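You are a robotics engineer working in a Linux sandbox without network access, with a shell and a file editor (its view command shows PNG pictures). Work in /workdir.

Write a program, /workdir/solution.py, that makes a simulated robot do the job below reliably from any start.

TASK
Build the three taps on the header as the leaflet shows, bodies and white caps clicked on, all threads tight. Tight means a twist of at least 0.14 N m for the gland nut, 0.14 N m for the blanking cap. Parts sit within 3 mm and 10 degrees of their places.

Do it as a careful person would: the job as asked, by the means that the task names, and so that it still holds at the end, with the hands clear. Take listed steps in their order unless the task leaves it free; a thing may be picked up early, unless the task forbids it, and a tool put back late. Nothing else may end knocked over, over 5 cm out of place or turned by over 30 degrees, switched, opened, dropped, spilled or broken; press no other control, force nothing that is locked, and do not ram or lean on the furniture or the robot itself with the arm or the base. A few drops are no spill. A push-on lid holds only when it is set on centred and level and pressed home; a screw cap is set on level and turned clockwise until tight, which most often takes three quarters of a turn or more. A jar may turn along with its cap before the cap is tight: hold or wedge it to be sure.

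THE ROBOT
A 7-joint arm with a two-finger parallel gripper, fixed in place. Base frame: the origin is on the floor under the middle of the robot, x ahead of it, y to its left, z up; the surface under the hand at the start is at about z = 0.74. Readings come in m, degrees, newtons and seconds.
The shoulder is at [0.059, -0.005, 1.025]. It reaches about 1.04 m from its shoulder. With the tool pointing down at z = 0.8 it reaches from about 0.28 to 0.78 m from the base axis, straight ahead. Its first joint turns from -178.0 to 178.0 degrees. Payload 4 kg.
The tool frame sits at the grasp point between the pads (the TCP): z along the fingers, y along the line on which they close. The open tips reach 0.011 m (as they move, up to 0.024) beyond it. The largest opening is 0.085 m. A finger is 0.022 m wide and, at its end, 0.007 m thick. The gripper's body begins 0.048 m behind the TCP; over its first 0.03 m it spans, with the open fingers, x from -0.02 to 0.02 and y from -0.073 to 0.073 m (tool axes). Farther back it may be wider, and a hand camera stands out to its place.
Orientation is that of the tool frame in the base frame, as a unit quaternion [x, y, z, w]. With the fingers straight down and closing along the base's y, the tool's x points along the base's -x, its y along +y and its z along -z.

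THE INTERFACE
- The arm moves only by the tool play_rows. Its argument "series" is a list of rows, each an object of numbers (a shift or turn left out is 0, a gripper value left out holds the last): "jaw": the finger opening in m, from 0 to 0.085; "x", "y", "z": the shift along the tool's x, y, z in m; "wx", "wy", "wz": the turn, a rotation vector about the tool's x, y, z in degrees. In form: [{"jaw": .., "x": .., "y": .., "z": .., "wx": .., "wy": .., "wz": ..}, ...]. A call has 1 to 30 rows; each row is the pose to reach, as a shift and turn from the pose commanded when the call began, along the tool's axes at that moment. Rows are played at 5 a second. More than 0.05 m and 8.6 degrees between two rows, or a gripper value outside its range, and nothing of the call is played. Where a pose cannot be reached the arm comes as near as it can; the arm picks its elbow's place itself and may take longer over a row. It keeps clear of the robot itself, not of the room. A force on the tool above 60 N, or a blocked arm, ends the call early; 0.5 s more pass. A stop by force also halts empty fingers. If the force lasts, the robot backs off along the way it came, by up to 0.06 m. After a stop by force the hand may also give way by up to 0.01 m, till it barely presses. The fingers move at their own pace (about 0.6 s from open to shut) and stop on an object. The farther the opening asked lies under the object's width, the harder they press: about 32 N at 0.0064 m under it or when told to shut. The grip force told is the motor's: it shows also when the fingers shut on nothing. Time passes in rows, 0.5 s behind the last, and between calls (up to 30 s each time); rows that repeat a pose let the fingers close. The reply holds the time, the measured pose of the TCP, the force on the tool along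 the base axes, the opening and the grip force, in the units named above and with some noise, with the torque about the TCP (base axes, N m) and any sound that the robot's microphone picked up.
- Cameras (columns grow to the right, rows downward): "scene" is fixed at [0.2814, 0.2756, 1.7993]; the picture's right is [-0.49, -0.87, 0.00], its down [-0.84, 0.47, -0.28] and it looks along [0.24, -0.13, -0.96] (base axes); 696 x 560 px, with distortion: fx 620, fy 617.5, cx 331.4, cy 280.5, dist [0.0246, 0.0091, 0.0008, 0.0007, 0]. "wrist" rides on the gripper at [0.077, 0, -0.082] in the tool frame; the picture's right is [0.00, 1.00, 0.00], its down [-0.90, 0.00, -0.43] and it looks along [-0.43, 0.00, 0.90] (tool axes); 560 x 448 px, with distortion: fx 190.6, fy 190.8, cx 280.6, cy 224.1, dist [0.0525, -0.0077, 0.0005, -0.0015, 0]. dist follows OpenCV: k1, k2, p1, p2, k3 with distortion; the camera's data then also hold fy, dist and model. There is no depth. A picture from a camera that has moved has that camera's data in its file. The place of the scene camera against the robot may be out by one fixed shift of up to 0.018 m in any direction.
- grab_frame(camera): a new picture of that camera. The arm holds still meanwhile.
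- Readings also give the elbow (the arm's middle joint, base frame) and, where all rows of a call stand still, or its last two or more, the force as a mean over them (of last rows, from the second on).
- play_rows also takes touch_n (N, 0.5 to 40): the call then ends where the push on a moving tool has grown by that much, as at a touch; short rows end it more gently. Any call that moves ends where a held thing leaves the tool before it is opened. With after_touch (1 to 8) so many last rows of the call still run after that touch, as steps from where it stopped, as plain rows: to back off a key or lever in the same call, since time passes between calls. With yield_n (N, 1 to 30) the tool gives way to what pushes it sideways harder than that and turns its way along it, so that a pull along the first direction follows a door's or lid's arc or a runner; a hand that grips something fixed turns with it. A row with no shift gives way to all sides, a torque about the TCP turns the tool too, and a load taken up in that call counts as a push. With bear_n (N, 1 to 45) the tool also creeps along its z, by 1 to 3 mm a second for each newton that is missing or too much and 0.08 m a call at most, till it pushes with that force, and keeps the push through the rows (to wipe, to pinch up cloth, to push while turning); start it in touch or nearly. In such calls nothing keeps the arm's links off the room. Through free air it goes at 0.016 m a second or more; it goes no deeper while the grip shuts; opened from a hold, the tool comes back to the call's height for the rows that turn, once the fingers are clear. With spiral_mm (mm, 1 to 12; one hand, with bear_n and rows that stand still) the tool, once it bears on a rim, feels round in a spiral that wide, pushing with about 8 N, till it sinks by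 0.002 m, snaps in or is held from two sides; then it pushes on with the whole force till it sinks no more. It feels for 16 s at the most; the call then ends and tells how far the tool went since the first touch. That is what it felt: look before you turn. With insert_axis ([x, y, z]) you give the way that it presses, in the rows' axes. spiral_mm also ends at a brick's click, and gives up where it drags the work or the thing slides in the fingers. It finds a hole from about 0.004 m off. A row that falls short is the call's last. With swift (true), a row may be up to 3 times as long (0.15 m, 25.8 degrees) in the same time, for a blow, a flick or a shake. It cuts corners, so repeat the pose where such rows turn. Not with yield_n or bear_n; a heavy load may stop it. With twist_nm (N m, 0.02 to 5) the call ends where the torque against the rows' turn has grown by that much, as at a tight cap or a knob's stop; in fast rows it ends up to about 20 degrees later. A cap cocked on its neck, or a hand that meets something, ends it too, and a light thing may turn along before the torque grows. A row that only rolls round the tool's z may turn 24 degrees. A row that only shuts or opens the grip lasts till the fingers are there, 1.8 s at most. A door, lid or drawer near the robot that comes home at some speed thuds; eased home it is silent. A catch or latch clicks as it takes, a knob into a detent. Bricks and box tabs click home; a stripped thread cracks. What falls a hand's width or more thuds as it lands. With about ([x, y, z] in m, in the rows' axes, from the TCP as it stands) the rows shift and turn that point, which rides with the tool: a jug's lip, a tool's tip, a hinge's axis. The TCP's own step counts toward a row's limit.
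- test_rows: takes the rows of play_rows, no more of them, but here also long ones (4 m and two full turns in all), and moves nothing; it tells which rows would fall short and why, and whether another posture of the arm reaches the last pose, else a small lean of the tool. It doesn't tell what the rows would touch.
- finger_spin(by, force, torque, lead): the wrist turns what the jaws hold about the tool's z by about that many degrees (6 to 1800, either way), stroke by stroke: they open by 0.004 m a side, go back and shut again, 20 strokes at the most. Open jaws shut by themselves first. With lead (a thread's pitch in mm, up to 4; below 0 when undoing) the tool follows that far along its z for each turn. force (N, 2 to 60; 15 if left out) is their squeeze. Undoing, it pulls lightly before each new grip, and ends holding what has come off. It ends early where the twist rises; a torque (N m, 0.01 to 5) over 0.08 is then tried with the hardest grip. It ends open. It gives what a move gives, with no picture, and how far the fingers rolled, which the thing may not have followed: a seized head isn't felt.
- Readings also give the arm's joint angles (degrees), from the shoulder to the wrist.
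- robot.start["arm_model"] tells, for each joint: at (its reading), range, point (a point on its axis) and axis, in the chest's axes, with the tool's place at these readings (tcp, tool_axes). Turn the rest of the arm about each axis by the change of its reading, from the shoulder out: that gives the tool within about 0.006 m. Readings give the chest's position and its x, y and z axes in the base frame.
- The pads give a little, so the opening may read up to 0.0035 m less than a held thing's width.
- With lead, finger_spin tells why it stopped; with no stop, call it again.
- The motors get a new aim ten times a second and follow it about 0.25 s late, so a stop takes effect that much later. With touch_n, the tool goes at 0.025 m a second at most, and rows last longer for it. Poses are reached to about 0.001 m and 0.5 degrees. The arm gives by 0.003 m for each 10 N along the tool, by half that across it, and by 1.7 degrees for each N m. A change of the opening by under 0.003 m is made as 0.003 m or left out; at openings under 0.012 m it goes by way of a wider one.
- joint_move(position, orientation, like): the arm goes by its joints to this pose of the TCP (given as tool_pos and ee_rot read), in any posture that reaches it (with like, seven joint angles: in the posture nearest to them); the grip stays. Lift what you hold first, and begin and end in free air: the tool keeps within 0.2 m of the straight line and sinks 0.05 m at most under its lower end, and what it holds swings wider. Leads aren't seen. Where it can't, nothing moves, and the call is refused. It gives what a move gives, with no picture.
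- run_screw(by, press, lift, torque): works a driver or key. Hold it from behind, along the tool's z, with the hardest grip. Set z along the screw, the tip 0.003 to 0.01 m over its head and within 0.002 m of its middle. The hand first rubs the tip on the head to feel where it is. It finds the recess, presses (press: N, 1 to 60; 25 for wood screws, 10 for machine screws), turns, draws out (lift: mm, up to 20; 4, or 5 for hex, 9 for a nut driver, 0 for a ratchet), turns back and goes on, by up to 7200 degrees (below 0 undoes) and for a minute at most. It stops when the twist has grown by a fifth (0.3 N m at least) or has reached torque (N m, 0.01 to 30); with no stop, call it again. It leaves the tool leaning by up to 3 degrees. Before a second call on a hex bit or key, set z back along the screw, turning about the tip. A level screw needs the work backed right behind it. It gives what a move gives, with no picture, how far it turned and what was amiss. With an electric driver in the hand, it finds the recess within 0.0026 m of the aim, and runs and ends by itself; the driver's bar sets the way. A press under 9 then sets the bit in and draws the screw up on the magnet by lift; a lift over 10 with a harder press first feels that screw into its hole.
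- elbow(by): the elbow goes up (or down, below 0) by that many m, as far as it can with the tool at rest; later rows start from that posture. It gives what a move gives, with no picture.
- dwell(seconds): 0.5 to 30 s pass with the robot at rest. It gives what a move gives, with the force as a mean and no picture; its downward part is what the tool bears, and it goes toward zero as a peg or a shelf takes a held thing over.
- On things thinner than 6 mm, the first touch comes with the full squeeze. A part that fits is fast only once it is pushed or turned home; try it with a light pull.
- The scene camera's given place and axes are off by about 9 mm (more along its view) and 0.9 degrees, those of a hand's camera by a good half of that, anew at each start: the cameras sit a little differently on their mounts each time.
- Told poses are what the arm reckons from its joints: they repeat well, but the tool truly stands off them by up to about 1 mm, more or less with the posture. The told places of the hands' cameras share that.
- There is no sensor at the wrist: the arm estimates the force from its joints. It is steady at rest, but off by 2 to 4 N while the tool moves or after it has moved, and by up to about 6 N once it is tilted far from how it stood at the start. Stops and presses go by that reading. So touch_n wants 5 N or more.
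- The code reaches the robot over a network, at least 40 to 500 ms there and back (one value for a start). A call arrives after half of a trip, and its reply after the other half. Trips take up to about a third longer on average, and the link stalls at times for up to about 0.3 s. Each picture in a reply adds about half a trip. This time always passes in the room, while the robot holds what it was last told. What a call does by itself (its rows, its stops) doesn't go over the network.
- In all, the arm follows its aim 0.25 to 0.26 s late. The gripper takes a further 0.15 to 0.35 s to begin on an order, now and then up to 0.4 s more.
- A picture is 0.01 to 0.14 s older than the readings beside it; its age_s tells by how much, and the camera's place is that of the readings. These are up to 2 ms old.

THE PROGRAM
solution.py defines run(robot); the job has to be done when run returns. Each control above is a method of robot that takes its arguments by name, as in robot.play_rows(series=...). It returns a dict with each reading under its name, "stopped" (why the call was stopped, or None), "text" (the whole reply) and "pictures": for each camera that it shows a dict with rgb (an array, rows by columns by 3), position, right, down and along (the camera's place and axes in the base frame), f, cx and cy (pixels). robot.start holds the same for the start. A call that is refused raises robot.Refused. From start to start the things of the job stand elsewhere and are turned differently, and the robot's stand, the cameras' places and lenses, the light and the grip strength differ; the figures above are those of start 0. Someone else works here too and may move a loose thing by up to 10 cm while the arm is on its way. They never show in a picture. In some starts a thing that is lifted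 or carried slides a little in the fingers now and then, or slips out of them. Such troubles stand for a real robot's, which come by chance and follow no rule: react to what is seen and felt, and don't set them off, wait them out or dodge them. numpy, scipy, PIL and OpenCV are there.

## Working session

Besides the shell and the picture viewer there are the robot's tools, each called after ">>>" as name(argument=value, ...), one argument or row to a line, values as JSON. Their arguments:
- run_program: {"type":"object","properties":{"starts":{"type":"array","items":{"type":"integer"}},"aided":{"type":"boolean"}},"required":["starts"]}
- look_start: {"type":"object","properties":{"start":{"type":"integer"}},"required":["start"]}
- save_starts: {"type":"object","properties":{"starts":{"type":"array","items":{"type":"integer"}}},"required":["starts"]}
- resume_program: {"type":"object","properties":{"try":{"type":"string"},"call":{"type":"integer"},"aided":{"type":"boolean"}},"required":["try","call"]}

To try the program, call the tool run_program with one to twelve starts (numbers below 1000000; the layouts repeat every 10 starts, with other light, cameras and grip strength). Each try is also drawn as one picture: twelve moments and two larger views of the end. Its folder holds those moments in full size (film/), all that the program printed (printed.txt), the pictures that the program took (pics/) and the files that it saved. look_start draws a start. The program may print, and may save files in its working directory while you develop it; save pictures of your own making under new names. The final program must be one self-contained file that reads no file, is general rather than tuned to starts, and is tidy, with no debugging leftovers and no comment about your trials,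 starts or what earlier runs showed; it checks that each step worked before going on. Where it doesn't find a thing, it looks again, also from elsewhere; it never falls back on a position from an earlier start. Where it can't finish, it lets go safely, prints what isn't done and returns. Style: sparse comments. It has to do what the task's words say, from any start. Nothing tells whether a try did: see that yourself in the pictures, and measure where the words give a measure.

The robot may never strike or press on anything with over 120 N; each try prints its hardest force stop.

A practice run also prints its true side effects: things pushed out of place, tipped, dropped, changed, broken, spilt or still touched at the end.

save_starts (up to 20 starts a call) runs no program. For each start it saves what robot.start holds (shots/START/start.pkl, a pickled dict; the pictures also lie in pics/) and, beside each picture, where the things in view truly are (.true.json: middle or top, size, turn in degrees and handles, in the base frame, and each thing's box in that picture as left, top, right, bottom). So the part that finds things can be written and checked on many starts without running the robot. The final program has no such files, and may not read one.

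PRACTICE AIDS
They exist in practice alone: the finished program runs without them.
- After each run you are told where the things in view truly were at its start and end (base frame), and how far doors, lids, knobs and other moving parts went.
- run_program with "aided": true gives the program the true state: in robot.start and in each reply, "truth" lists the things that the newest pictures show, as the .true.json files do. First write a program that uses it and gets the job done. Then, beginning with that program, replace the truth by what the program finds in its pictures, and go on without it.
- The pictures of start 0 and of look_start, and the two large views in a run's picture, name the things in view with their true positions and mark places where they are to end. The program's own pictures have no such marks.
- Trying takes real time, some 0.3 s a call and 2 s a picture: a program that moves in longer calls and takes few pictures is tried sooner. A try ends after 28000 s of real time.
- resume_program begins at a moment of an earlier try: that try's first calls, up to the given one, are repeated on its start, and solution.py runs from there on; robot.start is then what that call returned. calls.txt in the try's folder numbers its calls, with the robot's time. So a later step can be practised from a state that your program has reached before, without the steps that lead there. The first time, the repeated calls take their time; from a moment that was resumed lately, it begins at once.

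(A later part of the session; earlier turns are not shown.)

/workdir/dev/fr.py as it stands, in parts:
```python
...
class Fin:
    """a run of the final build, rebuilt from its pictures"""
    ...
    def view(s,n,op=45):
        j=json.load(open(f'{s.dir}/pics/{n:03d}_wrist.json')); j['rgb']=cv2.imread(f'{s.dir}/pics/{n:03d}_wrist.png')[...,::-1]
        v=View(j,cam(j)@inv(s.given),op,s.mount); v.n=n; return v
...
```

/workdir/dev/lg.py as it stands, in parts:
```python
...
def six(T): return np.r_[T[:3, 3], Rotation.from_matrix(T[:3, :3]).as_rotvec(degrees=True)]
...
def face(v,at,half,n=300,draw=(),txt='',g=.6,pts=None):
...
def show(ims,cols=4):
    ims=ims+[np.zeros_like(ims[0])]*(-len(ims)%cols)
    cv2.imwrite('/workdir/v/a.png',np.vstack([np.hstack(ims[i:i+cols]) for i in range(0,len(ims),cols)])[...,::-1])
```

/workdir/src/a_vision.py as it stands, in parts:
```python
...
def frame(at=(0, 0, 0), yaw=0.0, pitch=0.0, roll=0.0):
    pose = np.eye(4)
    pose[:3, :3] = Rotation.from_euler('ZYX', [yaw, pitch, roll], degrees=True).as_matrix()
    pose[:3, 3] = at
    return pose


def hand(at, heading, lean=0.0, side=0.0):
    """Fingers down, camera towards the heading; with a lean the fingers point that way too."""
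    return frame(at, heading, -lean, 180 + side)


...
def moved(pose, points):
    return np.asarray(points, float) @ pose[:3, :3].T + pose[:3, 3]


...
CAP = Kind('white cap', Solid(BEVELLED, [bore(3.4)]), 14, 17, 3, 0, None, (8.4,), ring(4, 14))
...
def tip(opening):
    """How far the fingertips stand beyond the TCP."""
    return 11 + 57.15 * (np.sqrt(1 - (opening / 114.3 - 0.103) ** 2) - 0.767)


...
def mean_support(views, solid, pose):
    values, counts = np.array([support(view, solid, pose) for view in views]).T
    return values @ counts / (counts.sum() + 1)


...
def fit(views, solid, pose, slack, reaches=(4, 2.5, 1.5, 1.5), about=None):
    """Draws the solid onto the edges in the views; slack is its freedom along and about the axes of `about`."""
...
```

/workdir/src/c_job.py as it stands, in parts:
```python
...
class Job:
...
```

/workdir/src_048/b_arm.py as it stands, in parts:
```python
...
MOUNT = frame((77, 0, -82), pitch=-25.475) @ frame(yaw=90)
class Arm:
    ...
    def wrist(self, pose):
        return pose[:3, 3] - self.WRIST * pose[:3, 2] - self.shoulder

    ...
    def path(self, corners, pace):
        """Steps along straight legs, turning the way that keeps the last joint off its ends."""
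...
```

>>> run_program(
  starts=[124,125,126,127,128,129,130,131,132,133,105,103],
)

```text
start 124: the program ran to its end; ended at 1276 s after 647 calls; force stops 0; side effects: none; picture: runs/049_start124/film.png
truly, at the start (base frame, m): tap header middle [0.575, -0.03, 0.775], turned -90.0 degrees; outlet seal middle [0.525, 0.332, 0.748], turned -90.0 degrees; tap spindle middle [0.52, -0.23, 0.772], turned -90.0 degrees; red wing handle middle [0.679, -0.398, 0.751], turned -106.0 degrees; outlet seal middle [0.525, 0.252, 0.748], turned -90.0 degrees; tap spindle middle [0.52, -0.31, 0.772], turned -90.0 degrees; blue wing handle middle [0.58, -0.324, 0.751], turned -86.0 degrees; outlet seal middle [0.525, 0.172, 0.748], turned -90.0 degrees; tap spindle middle [0.52, -0.39, 0.772], turned -90.0 degrees; orange wing handle middle [0.609, -0.401, 0.751], turned 115.0 degrees; tap body middle [0.703, 0.342, 0.769], turned -59.0 degrees; gland nut middle [0.734, -0.148, 0.748], turned 83.0 degrees; handle cap middle [0.659, -0.244, 0.751], turned -78.0 degrees; tap body middle [0.601, 0.245, 0.769], turned -75.0 degrees; gland nut middle [0.727, -0.086, 0.748], turned 134.0 degrees; handle cap middle [0.754, -0.403, 0.751], turned -78.0 degrees
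truly, at the end (base frame, m): tap header middle [0.575, -0.03, 0.775], turned -90.0 degrees; outlet seal middle [0.59, -0.074, 0.79], turned -142.0 degrees; red wing handle middle [0.59, 0.078, 0.856], turned -90.0 degrees; outlet seal middle [0.591, 0.078, 0.79], turned -137.0 degrees; blue wing handle middle [0.59, 0.002, 0.856], turned -90.0 degrees; orange wing handle middle [0.59, -0.074, 0.856], turned 90.0 degrees; tap body middle [0.569, 0.078, 0.819], turned -91.0 degrees; gland nut middle [0.59, 0.002, 0.841], turned 112.0 degrees; handle cap middle [0.59, -0.074, 0.871], turned -50.0 degrees; tap body middle [0.569, 0.002, 0.819], turned -90.0 degrees; gland nut middle [0.59, -0.074, 0.841], turned 134.0 degrees; handle cap middle [0.59, 0.002, 0.871], turned -123.0 degrees; tap body middle [0.569, -0.073, 0.819], turned -92.0 degrees; gland nut middle [0.59, 0.078, 0.841], turned 173.0 degrees; handle cap middle [0.59, 0.078, 0.871], turned 18.0 degrees; blanking cap middle [0.59, -0.142, 0.805], turned -120.0 degrees
The three taps are built and the spare outlet is capped.

start 125: the program ran to its end; ended at 1335 s after 646 calls; force stops 0; side effects: none; picture: runs/049_start125/film.png
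truly, at the start (base frame, m): tap header middle [0.573, -0.132, 0.775], turned -90.0 degrees; outlet seal middle [0.521, 0.251, 0.748], turned -91.0 degrees; tap spindle middle [0.52, -0.33, 0.772], turned -90.0 degrees; red wing handle middle [0.764, -0.484, 0.751], turned 162.0 degrees; outlet seal middle [0.52, 0.171, 0.748], turned -91.0 degrees; tap spindle middle [0.52, -0.41, 0.772], turned -90.0 degrees; blue wing handle middle [0.703, -0.251, 0.747], turned 153.0 degrees; outlet seal middle [0.519, 0.091, 0.748], turned -91.0 degrees; tap spindle middle [0.52, -0.49, 0.772], turned -90.0 degrees; orange wing handle middle [0.638, -0.404, 0.751], turned 82.0 degrees; tap body middle [0.722, 0.13, 0.769], turned 16.0 degrees; gland nut middle [0.767, -0.39, 0.752], turned -173.0 degrees; handle cap middle [0.704, -0.184, 0.747], turned -103.0 degrees; tap body middle [0.596, 0.158, 0.769], turned -127.0 degrees; gland nut middle [0.67, -0.334, 0.752], turned -1.0 degrees; handle cap middle [0.74, -0.435, 0.751], turned -123.0 degrees
truly, at the end (base frame, m): tap header middle [0.574, -0.132, 0.775], turned -90.0 degrees; outlet seal middle [0.589, -0.1, 0.79], turned -139.0 degrees; red wing handle middle [0.588, -0.024, 0.856], turned 90.0 degrees; outlet seal middle [0.588, -0.176, 0.79], turned -138.0 degrees; blue wing handle middle [0.588, -0.1, 0.856], turned 90.0 degrees; outlet seal middle [0.589, -0.024, 0.79], turned -114.0 degrees; orange wing handle middle [0.588, -0.176, 0.856], turned 90.0 degrees; tap body middle [0.568, -0.024, 0.819], turned -90.0 degrees; gland nut middle [0.588, -0.176, 0.841], turned 135.0 degrees; handle cap middle [0.588, -0.176, 0.871], turned -104.0 degrees; tap body middle [0.567, -0.176, 0.819], turned -91.0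 degrees; gland nut middle [0.589, -0.024, 0.841], turned 14.0 degrees; handle cap middle [0.588, -0.024, 0.871], turned 176.0 degrees; tap body middle [0.568, -0.1, 0.819], turned -90.0 degrees; gland nut middle [0.589, -0.1, 0.841], turned -75.0 degrees; handle cap middle [0.588, -0.1, 0.871], turned 119.0 degrees
The three taps are built and the spare outlet is capped.

start 126: the program ran to its end; ended at 1959 s after 983 calls; force stops 0; side effects: none; picture: runs/049_start126/film.png
truly, at the start (base frame, m): tap header middle [0.659, 0.003, 0.775], turned -5.0 degrees; outlet seal middle [0.495, 0.335, 0.748], turned -87.0 degrees; tap spindle middle [0.52, -0.23, 0.772], turned -90.0 degrees; red wing handle middle [0.751, -0.115, 0.747], turned 115.0 degrees; outlet seal middle [0.5, 0.256, 0.748], turned -87.0 degrees; tap spindle middle [0.52, -0.31, 0.772], turned -90.0 degrees; blue wing handle middle [0.734, -0.339, 0.751], turned 121.0 degrees; outlet seal middle [0.505, 0.176, 0.748], turned -87.0 degrees; tap spindle middle [0.52, -0.39, 0.772], turned -90.0 degrees; orange wing handle middle [0.64, -0.23, 0.751], turned -90.0 degrees; tap body middle [0.632, 0.365, 0.769], turned 75.0 degrees; gland nut middle [0.58, -0.23, 0.752], turned -90.0 degrees; handle cap middle [0.7, -0.143, 0.747], turned -148.0 degrees; tap body middle [0.605, 0.225, 0.77], turned 164.0 degrees; gland nut middle [0.636, -0.391, 0.752], turned -122.0 degrees; handle cap middle [0.586, -0.32, 0.751], turned 131.0 degrees
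truly, at the end (base frame, m): tap header middle [0.659, 0.003, 0.775], turned -5.0 degrees; outlet seal middle [0.704, 0.015, 0.79], turned -123.0 degrees; red wing handle middle [0.553, 0.027, 0.856], turned 175.0 degrees; outlet seal middle [0.553, 0.027, 0.79], turned -127.0 degrees; blue wing handle middle [0.628, 0.021, 0.856], turned 175.0 degrees; outlet seal middle [0.628, 0.022, 0.79], turned 173.0 degrees; orange wing handle middle [0.704, 0.015, 0.856], turned -5.0 degrees; tap body middle [0.626, 0.0, 0.819], turned -5.0 degrees; gland nut middle [0.704, 0.014, 0.841], turned -19.0 degrees; handle cap middle [0.704, 0.015, 0.871], turned 72.0 degrees; tap body middle [0.702, -0.007, 0.819], turned -4.0 degrees; gland nut middle [0.552, 0.027, 0.841], turned -97.0 degrees; handle cap middle [0.628, 0.021, 0.871], turned 140.0 degrees; tap body middle [0.551, 0.006, 0.819], turned -5.0 degrees; gland nut middle [0.628, 0.021, 0.841], turned 18.0 degrees; handle cap middle [0.553, 0.028, 0.872], turned 165.0 degrees
seal on the HOT outlet: the seal is no longer there
white cap on the COLD outlet: it has slid in the fingers
white cap on the COLD outlet: it has slid in the fingers
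white cap on the RINSE outlet: it has slid in the fingers
white cap on the RINSE outlet: it has slid in the fingers
The three taps are built and the spare outlet is capped.

start 127: the program ran to its end; ended at 1355 s after 626 calls; force stops 0; side effects: none; picture: runs/049_start127/film.png
truly, at the start (base frame, m): tap header middle [0.628, 0.024, 0.775], turned -3.0 degrees; outlet seal middle [0.517, 0.375, 0.748], turned -88.0 degrees; tap spindle middle [0.52, -0.18, 0.772], turned -90.0 degrees; red wing handle middle [0.684, -0.33, 0.751], turned -90.0 degrees; outlet seal middle [0.52, 0.295, 0.748], turned -88.0 degrees; tap spindle middle [0.52, -0.26, 0.772], turned -90.0 degrees; blue wing handle middle [0.739, -0.262, 0.751], turned 110.0 degrees; outlet seal middle [0.523, 0.215, 0.748], turned -88.0 degrees; tap spindle middle [0.52, -0.34, 0.772], turned -90.0 degrees; orange wing handle middle [0.715, -0.194, 0.751], turned 14.0 degrees; tap body middle [0.607, 0.443, 0.769], turned -100.0 degrees; gland nut middle [0.635, -0.341, 0.752], turned 71.0 degrees; handle cap middle [0.794, -0.336, 0.751], turned -26.0 degrees; tap body middle [0.72, 0.369, 0.769], turned 94.0 degrees; gland nut middle [0.58, -0.26, 0.752], turned -90.0 degrees; handle cap middle [0.606, -0.207, 0.751], turned -2.0 degrees
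truly, at the end (base frame, m): tap header middle [0.629, 0.024, 0.775], turned -3.0 degrees; outlet seal middle [0.522, 0.045, 0.79], turned -40.0 degrees; red wing handle middle [0.522, 0.045, 0.856], turned -4.0 degrees; outlet seal middle [0.673, 0.036, 0.79], turned -128.0 degrees; blue wing handle middle [0.597, 0.041, 0.856], turned 177.0 degrees; outlet seal middle [0.597, 0.041, 0.79], turned 176.0 degrees; orange wing handle middle [0.674, 0.036, 0.856], turned -4.0 degrees; tap body middle [0.596, 0.02, 0.819], turned -4.0 degrees; gland nut middle [0.597, 0.041, 0.841], turned 113.0 degrees; handle cap middle [0.673, 0.036, 0.871], turned -30.0 degrees; tap body middle [0.52, 0.024, 0.819], turned -3.0 degrees; gland nut middle [0.522, 0.045, 0.841], turned -62.0 degrees; handle cap middle [0.597, 0.041, 0.871], turned 25.0 degrees; tap body middle [0.672, 0.016, 0.819], turned -3.0 degrees; gland nut middle [0.673, 0.037, 0.841], turned 162.0 degrees; handle cap middle [0.522, 0.045, 0.871], turned 56.0 degrees
The three taps are built and the spare outlet is capped.

start 128: the program ran to its end; ended at 1323 s after 648 calls; force stops 0; side effects: none; picture: runs/049_start128/film.png
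truly, at the start (base frame, m): tap header middle [0.575, 0.12, 0.775], turned -90.0 degrees; outlet seal middle [0.515, 0.488, 0.748], turned -87.0 degrees; tap spindle middle [0.52, -0.08, 0.772], turned -90.0 degrees; red wing handle middle [0.725, -0.134, 0.751], turned -82.0 degrees; outlet seal middle [0.518, 0.408, 0.748], turned -87.0 degrees; tap spindle middle [0.52, -0.16, 0.772], turned -90.0 degrees; blue wing handle middle [0.685, 0.051, 0.747], turned -74.0 degrees; outlet seal middle [0.522, 0.329, 0.748], turned -87.0 degrees; tap spindle middle [0.52, -0.24, 0.772], turned -90.0 degrees; orange wing handle middle [0.788, -0.102, 0.751], turned 73.0 degrees; tap body middle [0.601, 0.51, 0.77], turned 58.0 degrees; gland nut middle [0.605, -0.137, 0.752], turned 63.0 degrees; handle cap middle [0.728, 0.041, 0.747], turned -48.0 degrees; tap body middle [0.745, 0.498, 0.769], turned 62.0 degrees; gland nut middle [0.683, -0.211, 0.752], turned -179.0 degrees; handle cap middle [0.791, 0.047, 0.747], turned 25.0 degrees
truly, at the end (base frame, m): tap header middle [0.575, 0.12, 0.775], turned -90.0 degrees; outlet seal middle [0.59, 0.228, 0.79], turned -144.0 degrees; red wing handle middle [0.59, 0.228, 0.856], turned -90.0 degrees; outlet seal middle [0.591, 0.076, 0.79], turned -156.0 degrees; blue wing handle middle [0.59, 0.152, 0.856], turned -91.0 degrees; outlet seal middle [0.59, 0.153, 0.79], turned -110.0 degrees; orange wing handle middle [0.59, 0.076, 0.856], turned 90.0 degrees; tap body middle [0.569, 0.152, 0.819], turned -90.0 degrees; gland nut middle [0.59, 0.076, 0.841], turned 93.0 degrees; handle cap middle [0.59, 0.076, 0.871], turned -51.0 degrees; tap body middle [0.569, 0.228, 0.819], turned -91.0 degrees; gland nut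 middle [0.59, 0.152, 0.841], turned -149.0 degrees; handle cap middle [0.59, 0.152, 0.871], turned -65.0 degrees; tap body middle [0.569, 0.076, 0.819], turned -91.0 degrees; gland nut middle [0.59, 0.228, 0.841], turned -34.0 degrees; handle cap middle [0.59, 0.228, 0.871], turned 131.0 degrees
seal on the COLD outlet: stopped in row 7: the held thing left the tool; the commanded pose is now the measured one
The three taps are built and the spare outlet is capped.

start 129: the program ran to its end; ended at 1474 s after 728 calls; force stops 0; side effects: none; picture: runs/049_start129/film.png
truly, at the start (base frame, m): tap header middle [0.575, -0.03, 0.775], turned -90.0 degrees; outlet seal middle [0.521, 0.34, 0.748], turned -92.0 degrees; tap spindle middle [0.52, -0.23, 0.772], turned -90.0 degrees; red wing handle middle [0.79, -0.272, 0.751], turned 140.0 degrees; outlet seal middle [0.519, 0.26, 0.748], turned -92.0 degrees; tap spindle middle [0.52, -0.31, 0.772], turned -90.0 degrees; blue wing handle middle [0.711, -0.32, 0.751], turned 176.0 degrees; outlet seal middle [0.516, 0.18, 0.748], turned -92.0 degrees; tap spindle middle [0.52, -0.39, 0.772], turned -90.0 degrees; orange wing handle middle [0.574, -0.311, 0.751], turned 37.0 degrees; tap body middle [0.654, 0.378, 0.769], turned 6.0 degrees; gland nut middle [0.698, -0.129, 0.748], turned 6.0 degrees; handle cap middle [0.751, -0.124, 0.747], turned -176.0 degrees; tap body middle [0.751, 0.217, 0.769], turned 130.0 degrees; gland nut middle [0.786, -0.363, 0.752], turned -166.0 degrees; handle cap middle [0.785, -0.12, 0.747], turned -176.0 degrees
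truly, at the end (base frame, m): tap header middle [0.575, -0.03, 0.775], turned -90.0 degrees; outlet seal middle [0.59, -0.074, 0.79], turned -147.0 degrees; red wing handle middle [0.59, 0.079, 0.856], turned 90.0 degrees; outlet seal middle [0.59, 0.078, 0.79], turned -140.0 degrees; blue wing handle middle [0.59, 0.002, 0.856], turned 90.0 degrees; outlet seal middle [0.59, 0.002, 0.79], turned -117.0 degrees; orange wing handle middle [0.59, -0.074, 0.856], turned 90.0 degrees; tap body middle [0.569, 0.078, 0.819], turned -91.0 degrees; gland nut middle [0.59, -0.074, 0.841], turned 5.0 degrees; handle cap middle [0.59, 0.078, 0.871], turned 124.0 degrees; tap body middle [0.569, 0.002, 0.819], turned -90.0 degrees; gland nut middle [0.59, 0.078, 0.841], turned 118.0 degrees; handle cap middle [0.59, -0.074, 0.871], turned 140.0 degrees; tap body middle [0.569, -0.074, 0.819], turned -90.0 degrees; gland nut middle [0.59, 0.002, 0.841], turned 19.0 degrees; handle cap middle [0.59, 0.002, 0.871], turned -175.0 degrees
The three taps are built and the spare outlet is capped.

start 130: the program ran to its end; ended at 1299 s after 617 calls; force stops 0; side effects: none; picture: runs/049_start130/film.png
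truly, at the start (base frame, m): tap header middle [0.529, 0.141, 0.775], turned -11.0 degrees; outlet seal middle [0.525, 0.482, 0.748], turned -90.0 degrees; tap spindle middle [0.52, -0.08, 0.772], turned -90.0 degrees; red wing handle middle [0.787, -0.116, 0.751], turned 153.0 degrees; outlet seal middle [0.525, 0.402, 0.748], turned -90.0 degrees; tap spindle middle [0.52, -0.16, 0.772], turned -90.0 degrees; blue wing handle middle [0.646, -0.201, 0.751], turned 22.0 degrees; outlet seal middle [0.525, 0.322, 0.748], turned -90.0 degrees; tap spindle middle [0.52, -0.24, 0.772], turned -90.0 degrees; orange wing handle middle [0.706, -0.082, 0.751], turned 165.0 degrees; tap body middle [0.746, 0.341, 0.769], turned 66.0 degrees; gland nut middle [0.796, 0.009, 0.748], turned -120.0 degrees; handle cap middle [0.65, -0.135, 0.751], turned -168.0 degrees; tap body middle [0.592, 0.551, 0.769], turned 89.0 degrees; gland nut middle [0.794, -0.186, 0.752], turned 148.0 degrees; handle cap middle [0.718, -0.036, 0.747], turned 170.0 degrees
truly, at the end (base frame, m): tap header middle [0.529, 0.141, 0.775], turned -11.0 degrees; outlet seal middle [0.426, 0.177, 0.79], turned -55.0 degrees; red wing handle middle [0.426, 0.177, 0.856], turned 169.0 degrees; outlet seal middle [0.501, 0.162, 0.79], turned -110.0 degrees; blue wing handle middle [0.501, 0.162, 0.856], turned -11.0 degrees; outlet seal middle [0.575, 0.148, 0.79], turned -162.0 degrees; orange wing handle middle [0.575, 0.148, 0.856], turned 169.0 degrees; tap body middle [0.422, 0.157, 0.819], turned -12.0 degrees; gland nut middle [0.5, 0.162, 0.841], turned -102.0 degrees; handle cap middle [0.426, 0.177, 0.871], turned -135.0 degrees; tap body middle [0.571, 0.127, 0.819], turned -12.0 degrees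; gland nut middle [0.426, 0.177, 0.841], turned 136.0 degrees; handle cap middle [0.575, 0.147, 0.871], turned -112.0 degrees; tap body middle [0.496, 0.142, 0.819], turned -11.0 degrees; gland nut middle [0.575, 0.147, 0.841], turned -50.0 degrees; handle cap middle [0.501, 0.162, 0.871], turned 44.0 degrees
The three taps are built and the spare outlet is capped.

start 131: the program ran to its end; ended at 1489 s after 763 calls; force stops 0; side effects: none; picture: runs/049_start131/film.png
truly, at the start (base frame, m): tap header middle [0.575, 0.17, 0.775], turned -90.0 degrees; outlet seal middle [0.525, 0.532, 0.748], turned -90.0 degrees; tap spindle middle [0.52, -0.03, 0.772], turned -90.0 degrees; red wing handle middle [0.702, 0.056, 0.747], turned 64.0 degrees; outlet seal middle [0.525, 0.452, 0.748], turned -90.0 degrees; tap spindle middle [0.52, -0.11, 0.772], turned -90.0 degrees; blue wing handle middle [0.757, -0.122, 0.751], turned 173.0 degrees; outlet seal middle [0.525, 0.372, 0.748], turned -90.0 degrees; tap spindle middle [0.52, -0.19, 0.772], turned -90.0 degrees; orange wing handle middle [0.639, -0.106, 0.751], turned 142.0 degrees; tap body middle [0.557, 0.603, 0.769], turned -129.0 degrees; gland nut middle [0.617, -0.2, 0.752], turned 177.0 degrees; handle cap middle [0.769, 0.015, 0.747], turned 23.0 degrees; tap body middle [0.722, 0.564, 0.769], turned -7.0 degrees; gland nut middle [0.694, -0.181, 0.752], turned -142.0 degrees; handle cap middle [0.77, -0.074, 0.751], turned 62.0 degrees
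truly, at the end (base frame, m): tap header middle [0.575, 0.17, 0.775], turned -90.0 degrees; outlet seal middle [0.59, 0.126, 0.79], turned -145.0 degrees; red wing handle middle [0.59, 0.278, 0.856], turned 90.0 degrees; outlet seal middle [0.59, 0.202, 0.79], turned -140.0 degrees; blue wing handle middle [0.59, 0.202, 0.856], turned 90.0 degrees; outlet seal middle [0.591, 0.278, 0.79], turned 121.0 degrees; orange wing handle middle [0.59, 0.126, 0.856], turned 90.0 degrees; tap body middle [0.569, 0.126, 0.819], turned -89.0 degrees; gland nut middle [0.59, 0.278, 0.841], turned -138.0 degrees; handle cap middle [0.59, 0.202, 0.871], turned 23.0 degrees; tap body middle [0.569, 0.279, 0.819], turned -92.0 degrees; gland nut middle [0.59, 0.126, 0.841], turned -112.0 degrees; handle cap middle [0.59, 0.278, 0.871], turned 63.0 degrees; tap body middle [0.569, 0.202, 0.819], turned -90.0 degrees; gland nut middle [0.59, 0.202, 0.841], turned 8.0 degrees; handle cap middle [0.59, 0.126, 0.871], turned -6.0 degrees
body on the RINSE outlet: the body is no longer there
The three taps are built and the spare outlet is capped.

start 132: the program ran to its end; ended at 1446 s after 695 calls; force stops 0; side effects: none; picture: runs/049_start132/film.png
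truly, at the start (base frame, m): tap header middle [0.575, -0.03, 0.775], turned -90.0 degrees; outlet seal middle [0.517, 0.331, 0.748], turned -89.0 degrees; tap spindle middle [0.52, -0.23, 0.772], turned -90.0 degrees; red wing handle middle [0.776, -0.135, 0.747], turned -153.0 degrees; outlet seal middle [0.519, 0.251, 0.748], turned -89.0 degrees; tap spindle middle [0.52, -0.31, 0.772], turned -90.0 degrees; blue wing handle middle [0.721, -0.271, 0.751], turned 19.0 degrees; outlet seal middle [0.521, 0.171, 0.748], turned -89.0 degrees; tap spindle middle [0.52, -0.39, 0.772], turned -90.0 degrees; orange wing handle middle [0.791, -0.223, 0.751], turned 12.0 degrees; tap body middle [0.684, 0.37, 0.769], turned 42.0 degrees; gland nut middle [0.699, -0.383, 0.752], turned 76.0 degrees; handle cap middle [0.785, -0.291, 0.751], turned -139.0 degrees; tap body middle [0.604, 0.261, 0.769], turned 21.0 degrees; gland nut middle [0.65, -0.317, 0.752], turned -173.0 degrees; handle cap middle [0.695, -0.141, 0.747], turned 158.0 degrees
truly, at the end (base frame, m): tap header middle [0.575, -0.03, 0.775], turned -90.0 degrees; outlet seal middle [0.59, -0.074, 0.79], turned -141.0 degrees; red wing handle middle [0.59, 0.078, 0.856], turned 91.0 degrees; outlet seal middle [0.59, 0.078, 0.79], turned -112.0 degrees; blue wing handle middle [0.59, 0.002, 0.856], turned -89.0 degrees; outlet seal middle [0.59, 0.002, 0.79], turned -107.0 degrees; orange wing handle middle [0.59, -0.074, 0.856], turned -90.0 degrees; tap body middle [0.57, 0.078, 0.819], turned -89.0 degrees; gland nut middle [0.591, 0.078, 0.841], turned 46.0 degrees; handle cap middle [0.59, 0.078, 0.871], turned 161.0 degrees; tap body middle [0.569, 0.002, 0.819], turned -90.0 degrees; gland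 nut middle [0.59, -0.074, 0.841], turned -157.0 degrees; handle cap middle [0.59, 0.002, 0.871], turned 170.0 degrees; tap body middle [0.569, -0.074, 0.819], turned -91.0 degrees; gland nut middle [0.59, 0.002, 0.841], turned 115.0 degrees; handle cap middle [0.59, -0.074, 0.871], turned -173.0 degrees
seal on the HOT outlet: the seal is no longer there
The three taps are built and the spare outlet is capped.

start 133: the program ran to its end; ended at 1546 s after 700 calls; force stops 0; side effects: none; picture: runs/049_start133/film.png
truly, at the start (base frame, m): tap header middle [0.636, -0.09, 0.775], turned -20.0 degrees; outlet seal middle [0.524, 0.238, 0.748], turned -91.0 degrees; tap spindle middle [0.52, -0.33, 0.772], turned -90.0 degrees; red wing handle middle [0.69, -0.237, 0.747], turned 98.0 degrees; outlet seal middle [0.522, 0.158, 0.748], turned -91.0 degrees; tap spindle middle [0.52, -0.41, 0.772], turned -90.0 degrees; blue wing handle middle [0.74, -0.442, 0.751], turned 27.0 degrees; outlet seal middle [0.52, 0.078, 0.748], turned -91.0 degrees; tap spindle middle [0.52, -0.49, 0.772], turned -90.0 degrees; orange wing handle middle [0.636, -0.48, 0.751], turned 123.0 degrees; tap body middle [0.713, 0.268, 0.769], turned -148.0 degrees; gland nut middle [0.747, -0.317, 0.752], turned -95.0 degrees; handle cap middle [0.75, -0.253, 0.747], turned -102.0 degrees; tap body middle [0.625, 0.16, 0.769], turned -11.0 degrees; gland nut middle [0.58, -0.41, 0.752], turned -90.0 degrees; handle cap middle [0.58, -0.348, 0.751], turned -110.0 degrees
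truly, at the end (base frame, m): tap header middle [0.636, -0.09, 0.775], turned -20.0 degrees; outlet seal middle [0.611, -0.066, 0.79], turned -50.0 degrees; red wing handle middle [0.54, -0.039, 0.856], turned 160.0 degrees; outlet seal middle [0.683, -0.091, 0.79], turned -119.0 degrees; blue wing handle middle [0.611, -0.065, 0.856], turned -20.0 degrees; orange wing handle middle [0.682, -0.091, 0.856], turned 160.0 degrees; tap body middle [0.533, -0.059, 0.819], turned -19.0 degrees; gland nut middle [0.682, -0.091, 0.841], turned -25.0 degrees; handle cap middle [0.611, -0.065, 0.871], turned -92.0 degrees; tap body middle [0.604, -0.085, 0.819], turned -20.0 degrees; gland nut middle [0.611, -0.065, 0.841], turned -65.0 degrees; handle cap middle [0.682, -0.091, 0.872], turned -85.0 degrees; tap body middle [0.675, -0.11, 0.819], turned -21.0 degrees; gland nut middle [0.539, -0.039, 0.841], turned 126.0 degrees; handle cap middle [0.54, -0.039, 0.871], turned 134.0 degrees; blanking cap middle [0.746, -0.114, 0.805], turned 165.0 degrees
seal on the COLD outlet: the seal is no longer there
The three taps are built and the spare outlet is capped.

start 105: the program ran to its end; ended at 1223 s after 600 calls; force stops 0; side effects: none; picture: runs/049_start105/film.png
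truly, at the start (base frame, m): tap header middle [0.573, -0.132, 0.775], turned -90.0 degrees; outlet seal middle [0.521, 0.251, 0.748], turned -91.0 degrees; tap spindle middle [0.52, -0.33, 0.772], turned -90.0 degrees; red wing handle middle [0.764, -0.484, 0.751], turned 162.0 degrees; outlet seal middle [0.52, 0.171, 0.748], turned -91.0 degrees; tap spindle middle [0.52, -0.41, 0.772], turned -90.0 degrees; blue wing handle middle [0.703, -0.251, 0.747], turned 153.0 degrees; outlet seal middle [0.519, 0.091, 0.748], turned -91.0 degrees; tap spindle middle [0.52, -0.49, 0.772], turned -90.0 degrees; orange wing handle middle [0.638, -0.404, 0.751], turned 82.0 degrees; tap body middle [0.722, 0.13, 0.769], turned 16.0 degrees; gland nut middle [0.767, -0.39, 0.752], turned -173.0 degrees; handle cap middle [0.704, -0.184, 0.747], turned -103.0 degrees; tap body middle [0.596, 0.158, 0.769], turned -127.0 degrees; gland nut middle [0.67, -0.334, 0.752], turned -1.0 degrees; handle cap middle [0.74, -0.435, 0.751], turned -123.0 degrees
truly, at the end (base frame, m): tap header middle [0.573, -0.132, 0.775], turned -90.0 degrees; outlet seal middle [0.589, -0.1, 0.79], turned -160.0 degrees; red wing handle middle [0.588, -0.024, 0.856], turned 90.0 degrees; outlet seal middle [0.588, -0.177, 0.79], turned -155.0 degrees; blue wing handle middle [0.588, -0.1, 0.856], turned 90.0 degrees; orange wing handle middle [0.588, -0.176, 0.856], turned 89.0 degrees; tap body middle [0.567, -0.024, 0.819], turned -90.0 degrees; gland nut middle [0.588, -0.024, 0.841], turned 127.0 degrees; handle cap middle [0.588, -0.176, 0.871], turned -104.0 degrees; tap body middle [0.567, -0.1, 0.819], turned -91.0 degrees; gland nut middle [0.588, -0.1, 0.841], turned 14.0 degrees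; handle cap middle [0.588, -0.024, 0.871], turned 161.0 degrees; tap body middle [0.567, -0.176, 0.819], turned -90.0 degrees; gland nut middle [0.588, -0.176, 0.841], turned -76.0 degrees; handle cap middle [0.588, -0.1, 0.871], turned 119.0 degrees; blanking cap middle [0.588, -0.244, 0.805], turned 52.0 degrees
The three taps are built and the spare outlet is capped.

start 103: the program ran to its end; ended at 1861 s after 916 calls; force stops 0; side effects: none; picture: runs/049_start103/film.png
truly, at the start (base frame, m): tap header middle [0.636, -0.09, 0.775], turned -20.0 degrees; outlet seal middle [0.524, 0.238, 0.748], turned -91.0 degrees; tap spindle middle [0.52, -0.33, 0.772], turned -90.0 degrees; red wing handle middle [0.69, -0.237, 0.747], turned 98.0 degrees; outlet seal middle [0.522, 0.158, 0.748], turned -91.0 degrees; tap spindle middle [0.52, -0.41, 0.772], turned -90.0 degrees; blue wing handle middle [0.74, -0.442, 0.751], turned 27.0 degrees; outlet seal middle [0.52, 0.078, 0.748], turned -91.0 degrees; tap spindle middle [0.52, -0.49, 0.772], turned -90.0 degrees; orange wing handle middle [0.636, -0.48, 0.751], turned 123.0 degrees; tap body middle [0.713, 0.268, 0.769], turned -148.0 degrees; gland nut middle [0.747, -0.317, 0.752], turned -95.0 degrees; handle cap middle [0.75, -0.253, 0.747], turned -102.0 degrees; tap body middle [0.625, 0.16, 0.769], turned -11.0 degrees; gland nut middle [0.58, -0.41, 0.752], turned -90.0 degrees; handle cap middle [0.58, -0.348, 0.751], turned -110.0 degrees
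truly, at the end (base frame, m): tap header middle [0.636, -0.09, 0.775], turned -20.0 degrees; outlet seal middle [0.682, -0.091, 0.79], turned -119.0 degrees; red wing handle middle [0.539, -0.039, 0.856], turned 160.0 degrees; blue wing handle middle [0.611, -0.065, 0.856], turned 160.0 degrees; outlet seal middle [0.611, -0.065, 0.79], turned 176.0 degrees; orange wing handle middle [0.682, -0.091, 0.856], turned 160.0 degrees; tap body middle [0.603, -0.084, 0.819], turned -21.0 degrees; gland nut middle [0.682, -0.091, 0.841], turned -24.0 degrees; handle cap middle [0.682, -0.091, 0.871], turned 149.0 degrees; tap body middle [0.532, -0.059, 0.819], turned -20.0 degrees; gland nut middle [0.539, -0.039, 0.841], turned -65.0 degrees; handle cap middle [0.611, -0.065, 0.871], turned -25.0 degrees; tap body middle [0.675, -0.11, 0.819], turned -20.0 degrees; gland nut middle [0.611, -0.065, 0.841], turned 126.0 degrees; handle cap middle [0.539, -0.039, 0.871], turned 134.0 degrees; blanking cap middle [0.746, -0.114, 0.805], turned 165.0 degrees
body on the HOT outlet: the body is no longer there
white cap on the COLD outlet: it has slid in the fingers
white cap on the COLD outlet: it has slid in the fingers
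white cap on the RINSE outlet: it has slid in the fingers
white cap on the RINSE outlet: it has slid in the fingers
The three taps are built and the spare outlet is capped.
```

>>> save_starts(
  starts=[126],
)

```text
shots/126: start.pkl, pics/000_scene.true.json, pics/000_wrist.true.json
```

```bash
cd /workdir/dev && cat > ends.py <<'E'
import sys,glob,cv2,numpy as np,os
num=lambda p:int(os.path.basename(p).split('_')[0])
T=[]
for d in sorted(glob.glob(f'/workdir/runs/{sys.argv[1]}_*')):
    r=[]
    for f in sorted(glob.glob(d+'/pics/*wrist.png'),key=num)[-3:]:
        im=cv2.imread(f)[70:280,225:365].astype(float); im=(255*np.clip(im/np.percentile(im,99),0,1)**.65).astype(np.uint8)
        r.append(cv2.resize(im,None,fx=1.5,fy=1.5,interpolation=cv2.INTER_CUBIC))
    r=np.hstack(r); cv2.putText(r,d[-3:],(5,20),0,0.7,(0,0,255),2); r[:,-4:]=0; T.append(r)
cv2.imwrite('/workdir/v/ends.png',np.vstack([np.hstack(T[i:i+3]) for i in range(0,12,3)]))
E
python ends.py 049
cat > y10.py <<'E'
from fr import *
ims=[]
for st in (103,126):
    r=Fin(49,st); print(st,six(r.header),six(inv(MOUNT)@r.mount))
    j=Job.__new__(Job); j.header=r.header
    for i,n in enumerate(r.pics):
        v=r.view(n,16) if n>500 else None
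        if v and abs(v.tool[0,3]-390)<6 and abs(v.tool[2,3]-960)<3:
            u=r.view(r.pics[i-1],16); lean=round(np.degrees(np.arcsin(u.tool[2,0]))/5)*5
            sin, cos = np.sin(np.radians(abs(lean))), np.cos(np.radians(lean))
            g=inv(hand((0,0,CAP.tips+10*cos+11*sin),0,lean)@frame((0,0,10-tip(17))))
            for w in (u,v):
                p=fit([w],CAP.solid,w.tool@g,(0.5,0.5,0.5,0.01,0.01,1),(1.5,1.5)); s=mean_support([w],CAP.solid,p)
                best=max(((mean_support([w],CAP.solid,w.tool@g@frame((x,y,0))),x,y) for x in np.arange(-3,3.1,.25) for y in np.arange(-2,2.1,.25)))
                print(st,w.n,lean,'%.2f'%s,'best %.2f %.2f %.2f'%best)
                ims.append(face(w,moved(w.tool,(0,0,22)),22,300,[(CAP.solid,w.tool@g)],txt=f'{st} {s:.2f}'))
show(ims,6)
E
python y10.py
```

```text
103 [608.7 -63.3 810.4   0.    0.  -19.7] [ 5.3  6.2 -1.   0.  -0.4 -0.5]
103 607 5 -0.19 best 0.06 3.00 2.00
103 609 5 0.17 best 0.19 0.00 -0.75
103 609 10 0.12 best 0.20 1.25 1.00
103 612 10 0.11 best 0.19 0.50 -1.50
103 662 0 -0.01 best 0.07 0.00 -1.25
103 664 0 0.19 best 0.26 0.25 -1.25
103 664 10 0.01 best 0.19 1.00 -2.00
103 667 10 -0.00 best 0.21 1.00 -2.00
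103 742 0 -0.12 best 0.20 -1.75 2.00
103 744 0 0.25 best 0.31 0.00 -1.25
103 744 10 0.09 best 0.19 0.50 -2.00
103 747 10 0.06 best 0.18 0.25 -2.00
103 796 0 -0.15 best 0.26 -2.00 2.00
103 798 0 0.17 best 0.25 -0.50 -1.25
103 798 10 0.06 best 0.18 3.00 -1.00
103 801 10 0.04 best 0.17 3.00 -1.00
126 [628.9  19.6 810.5  -0.   -0.   -4.8] [ 0.3  5.9 -8.2  0.2 -0.7  0.1]
126 627 0 -0.34 best 0.07 -2.75 0.50
126 629 0 -0.03 best 0.24 -2.75 0.25
126 629 10 -0.13 best 0.55 3.00 0.75
126 632 10 -0.13 best 0.56 3.00 0.75
126 706 0 -0.19 best 0.06 -2.25 0.25
126 708 0 0.10 best 0.18 -1.75 1.75
126 708 10 -0.07 best 0.46 3.00 0.75
126 711 10 -0.04 best 0.46 3.00 0.75
126 786 0 -0.27 best 0.04 -1.75 1.25
126 788 0 0.23 best 0.27 -1.00 1.00
126 788 10 -0.00 best 0.36 3.00 0.75
126 791 10 -0.01 best 0.36 3.00 0.75
126 840 0 -0.25 best 0.07 -2.00 1.25
126 842 0 0.23 best 0.28 -1.00 1.75
126 842 10 0.01 best 0.33 3.00 0.75
126 845 10 -0.01 best 0.34 3.00 0.75
```

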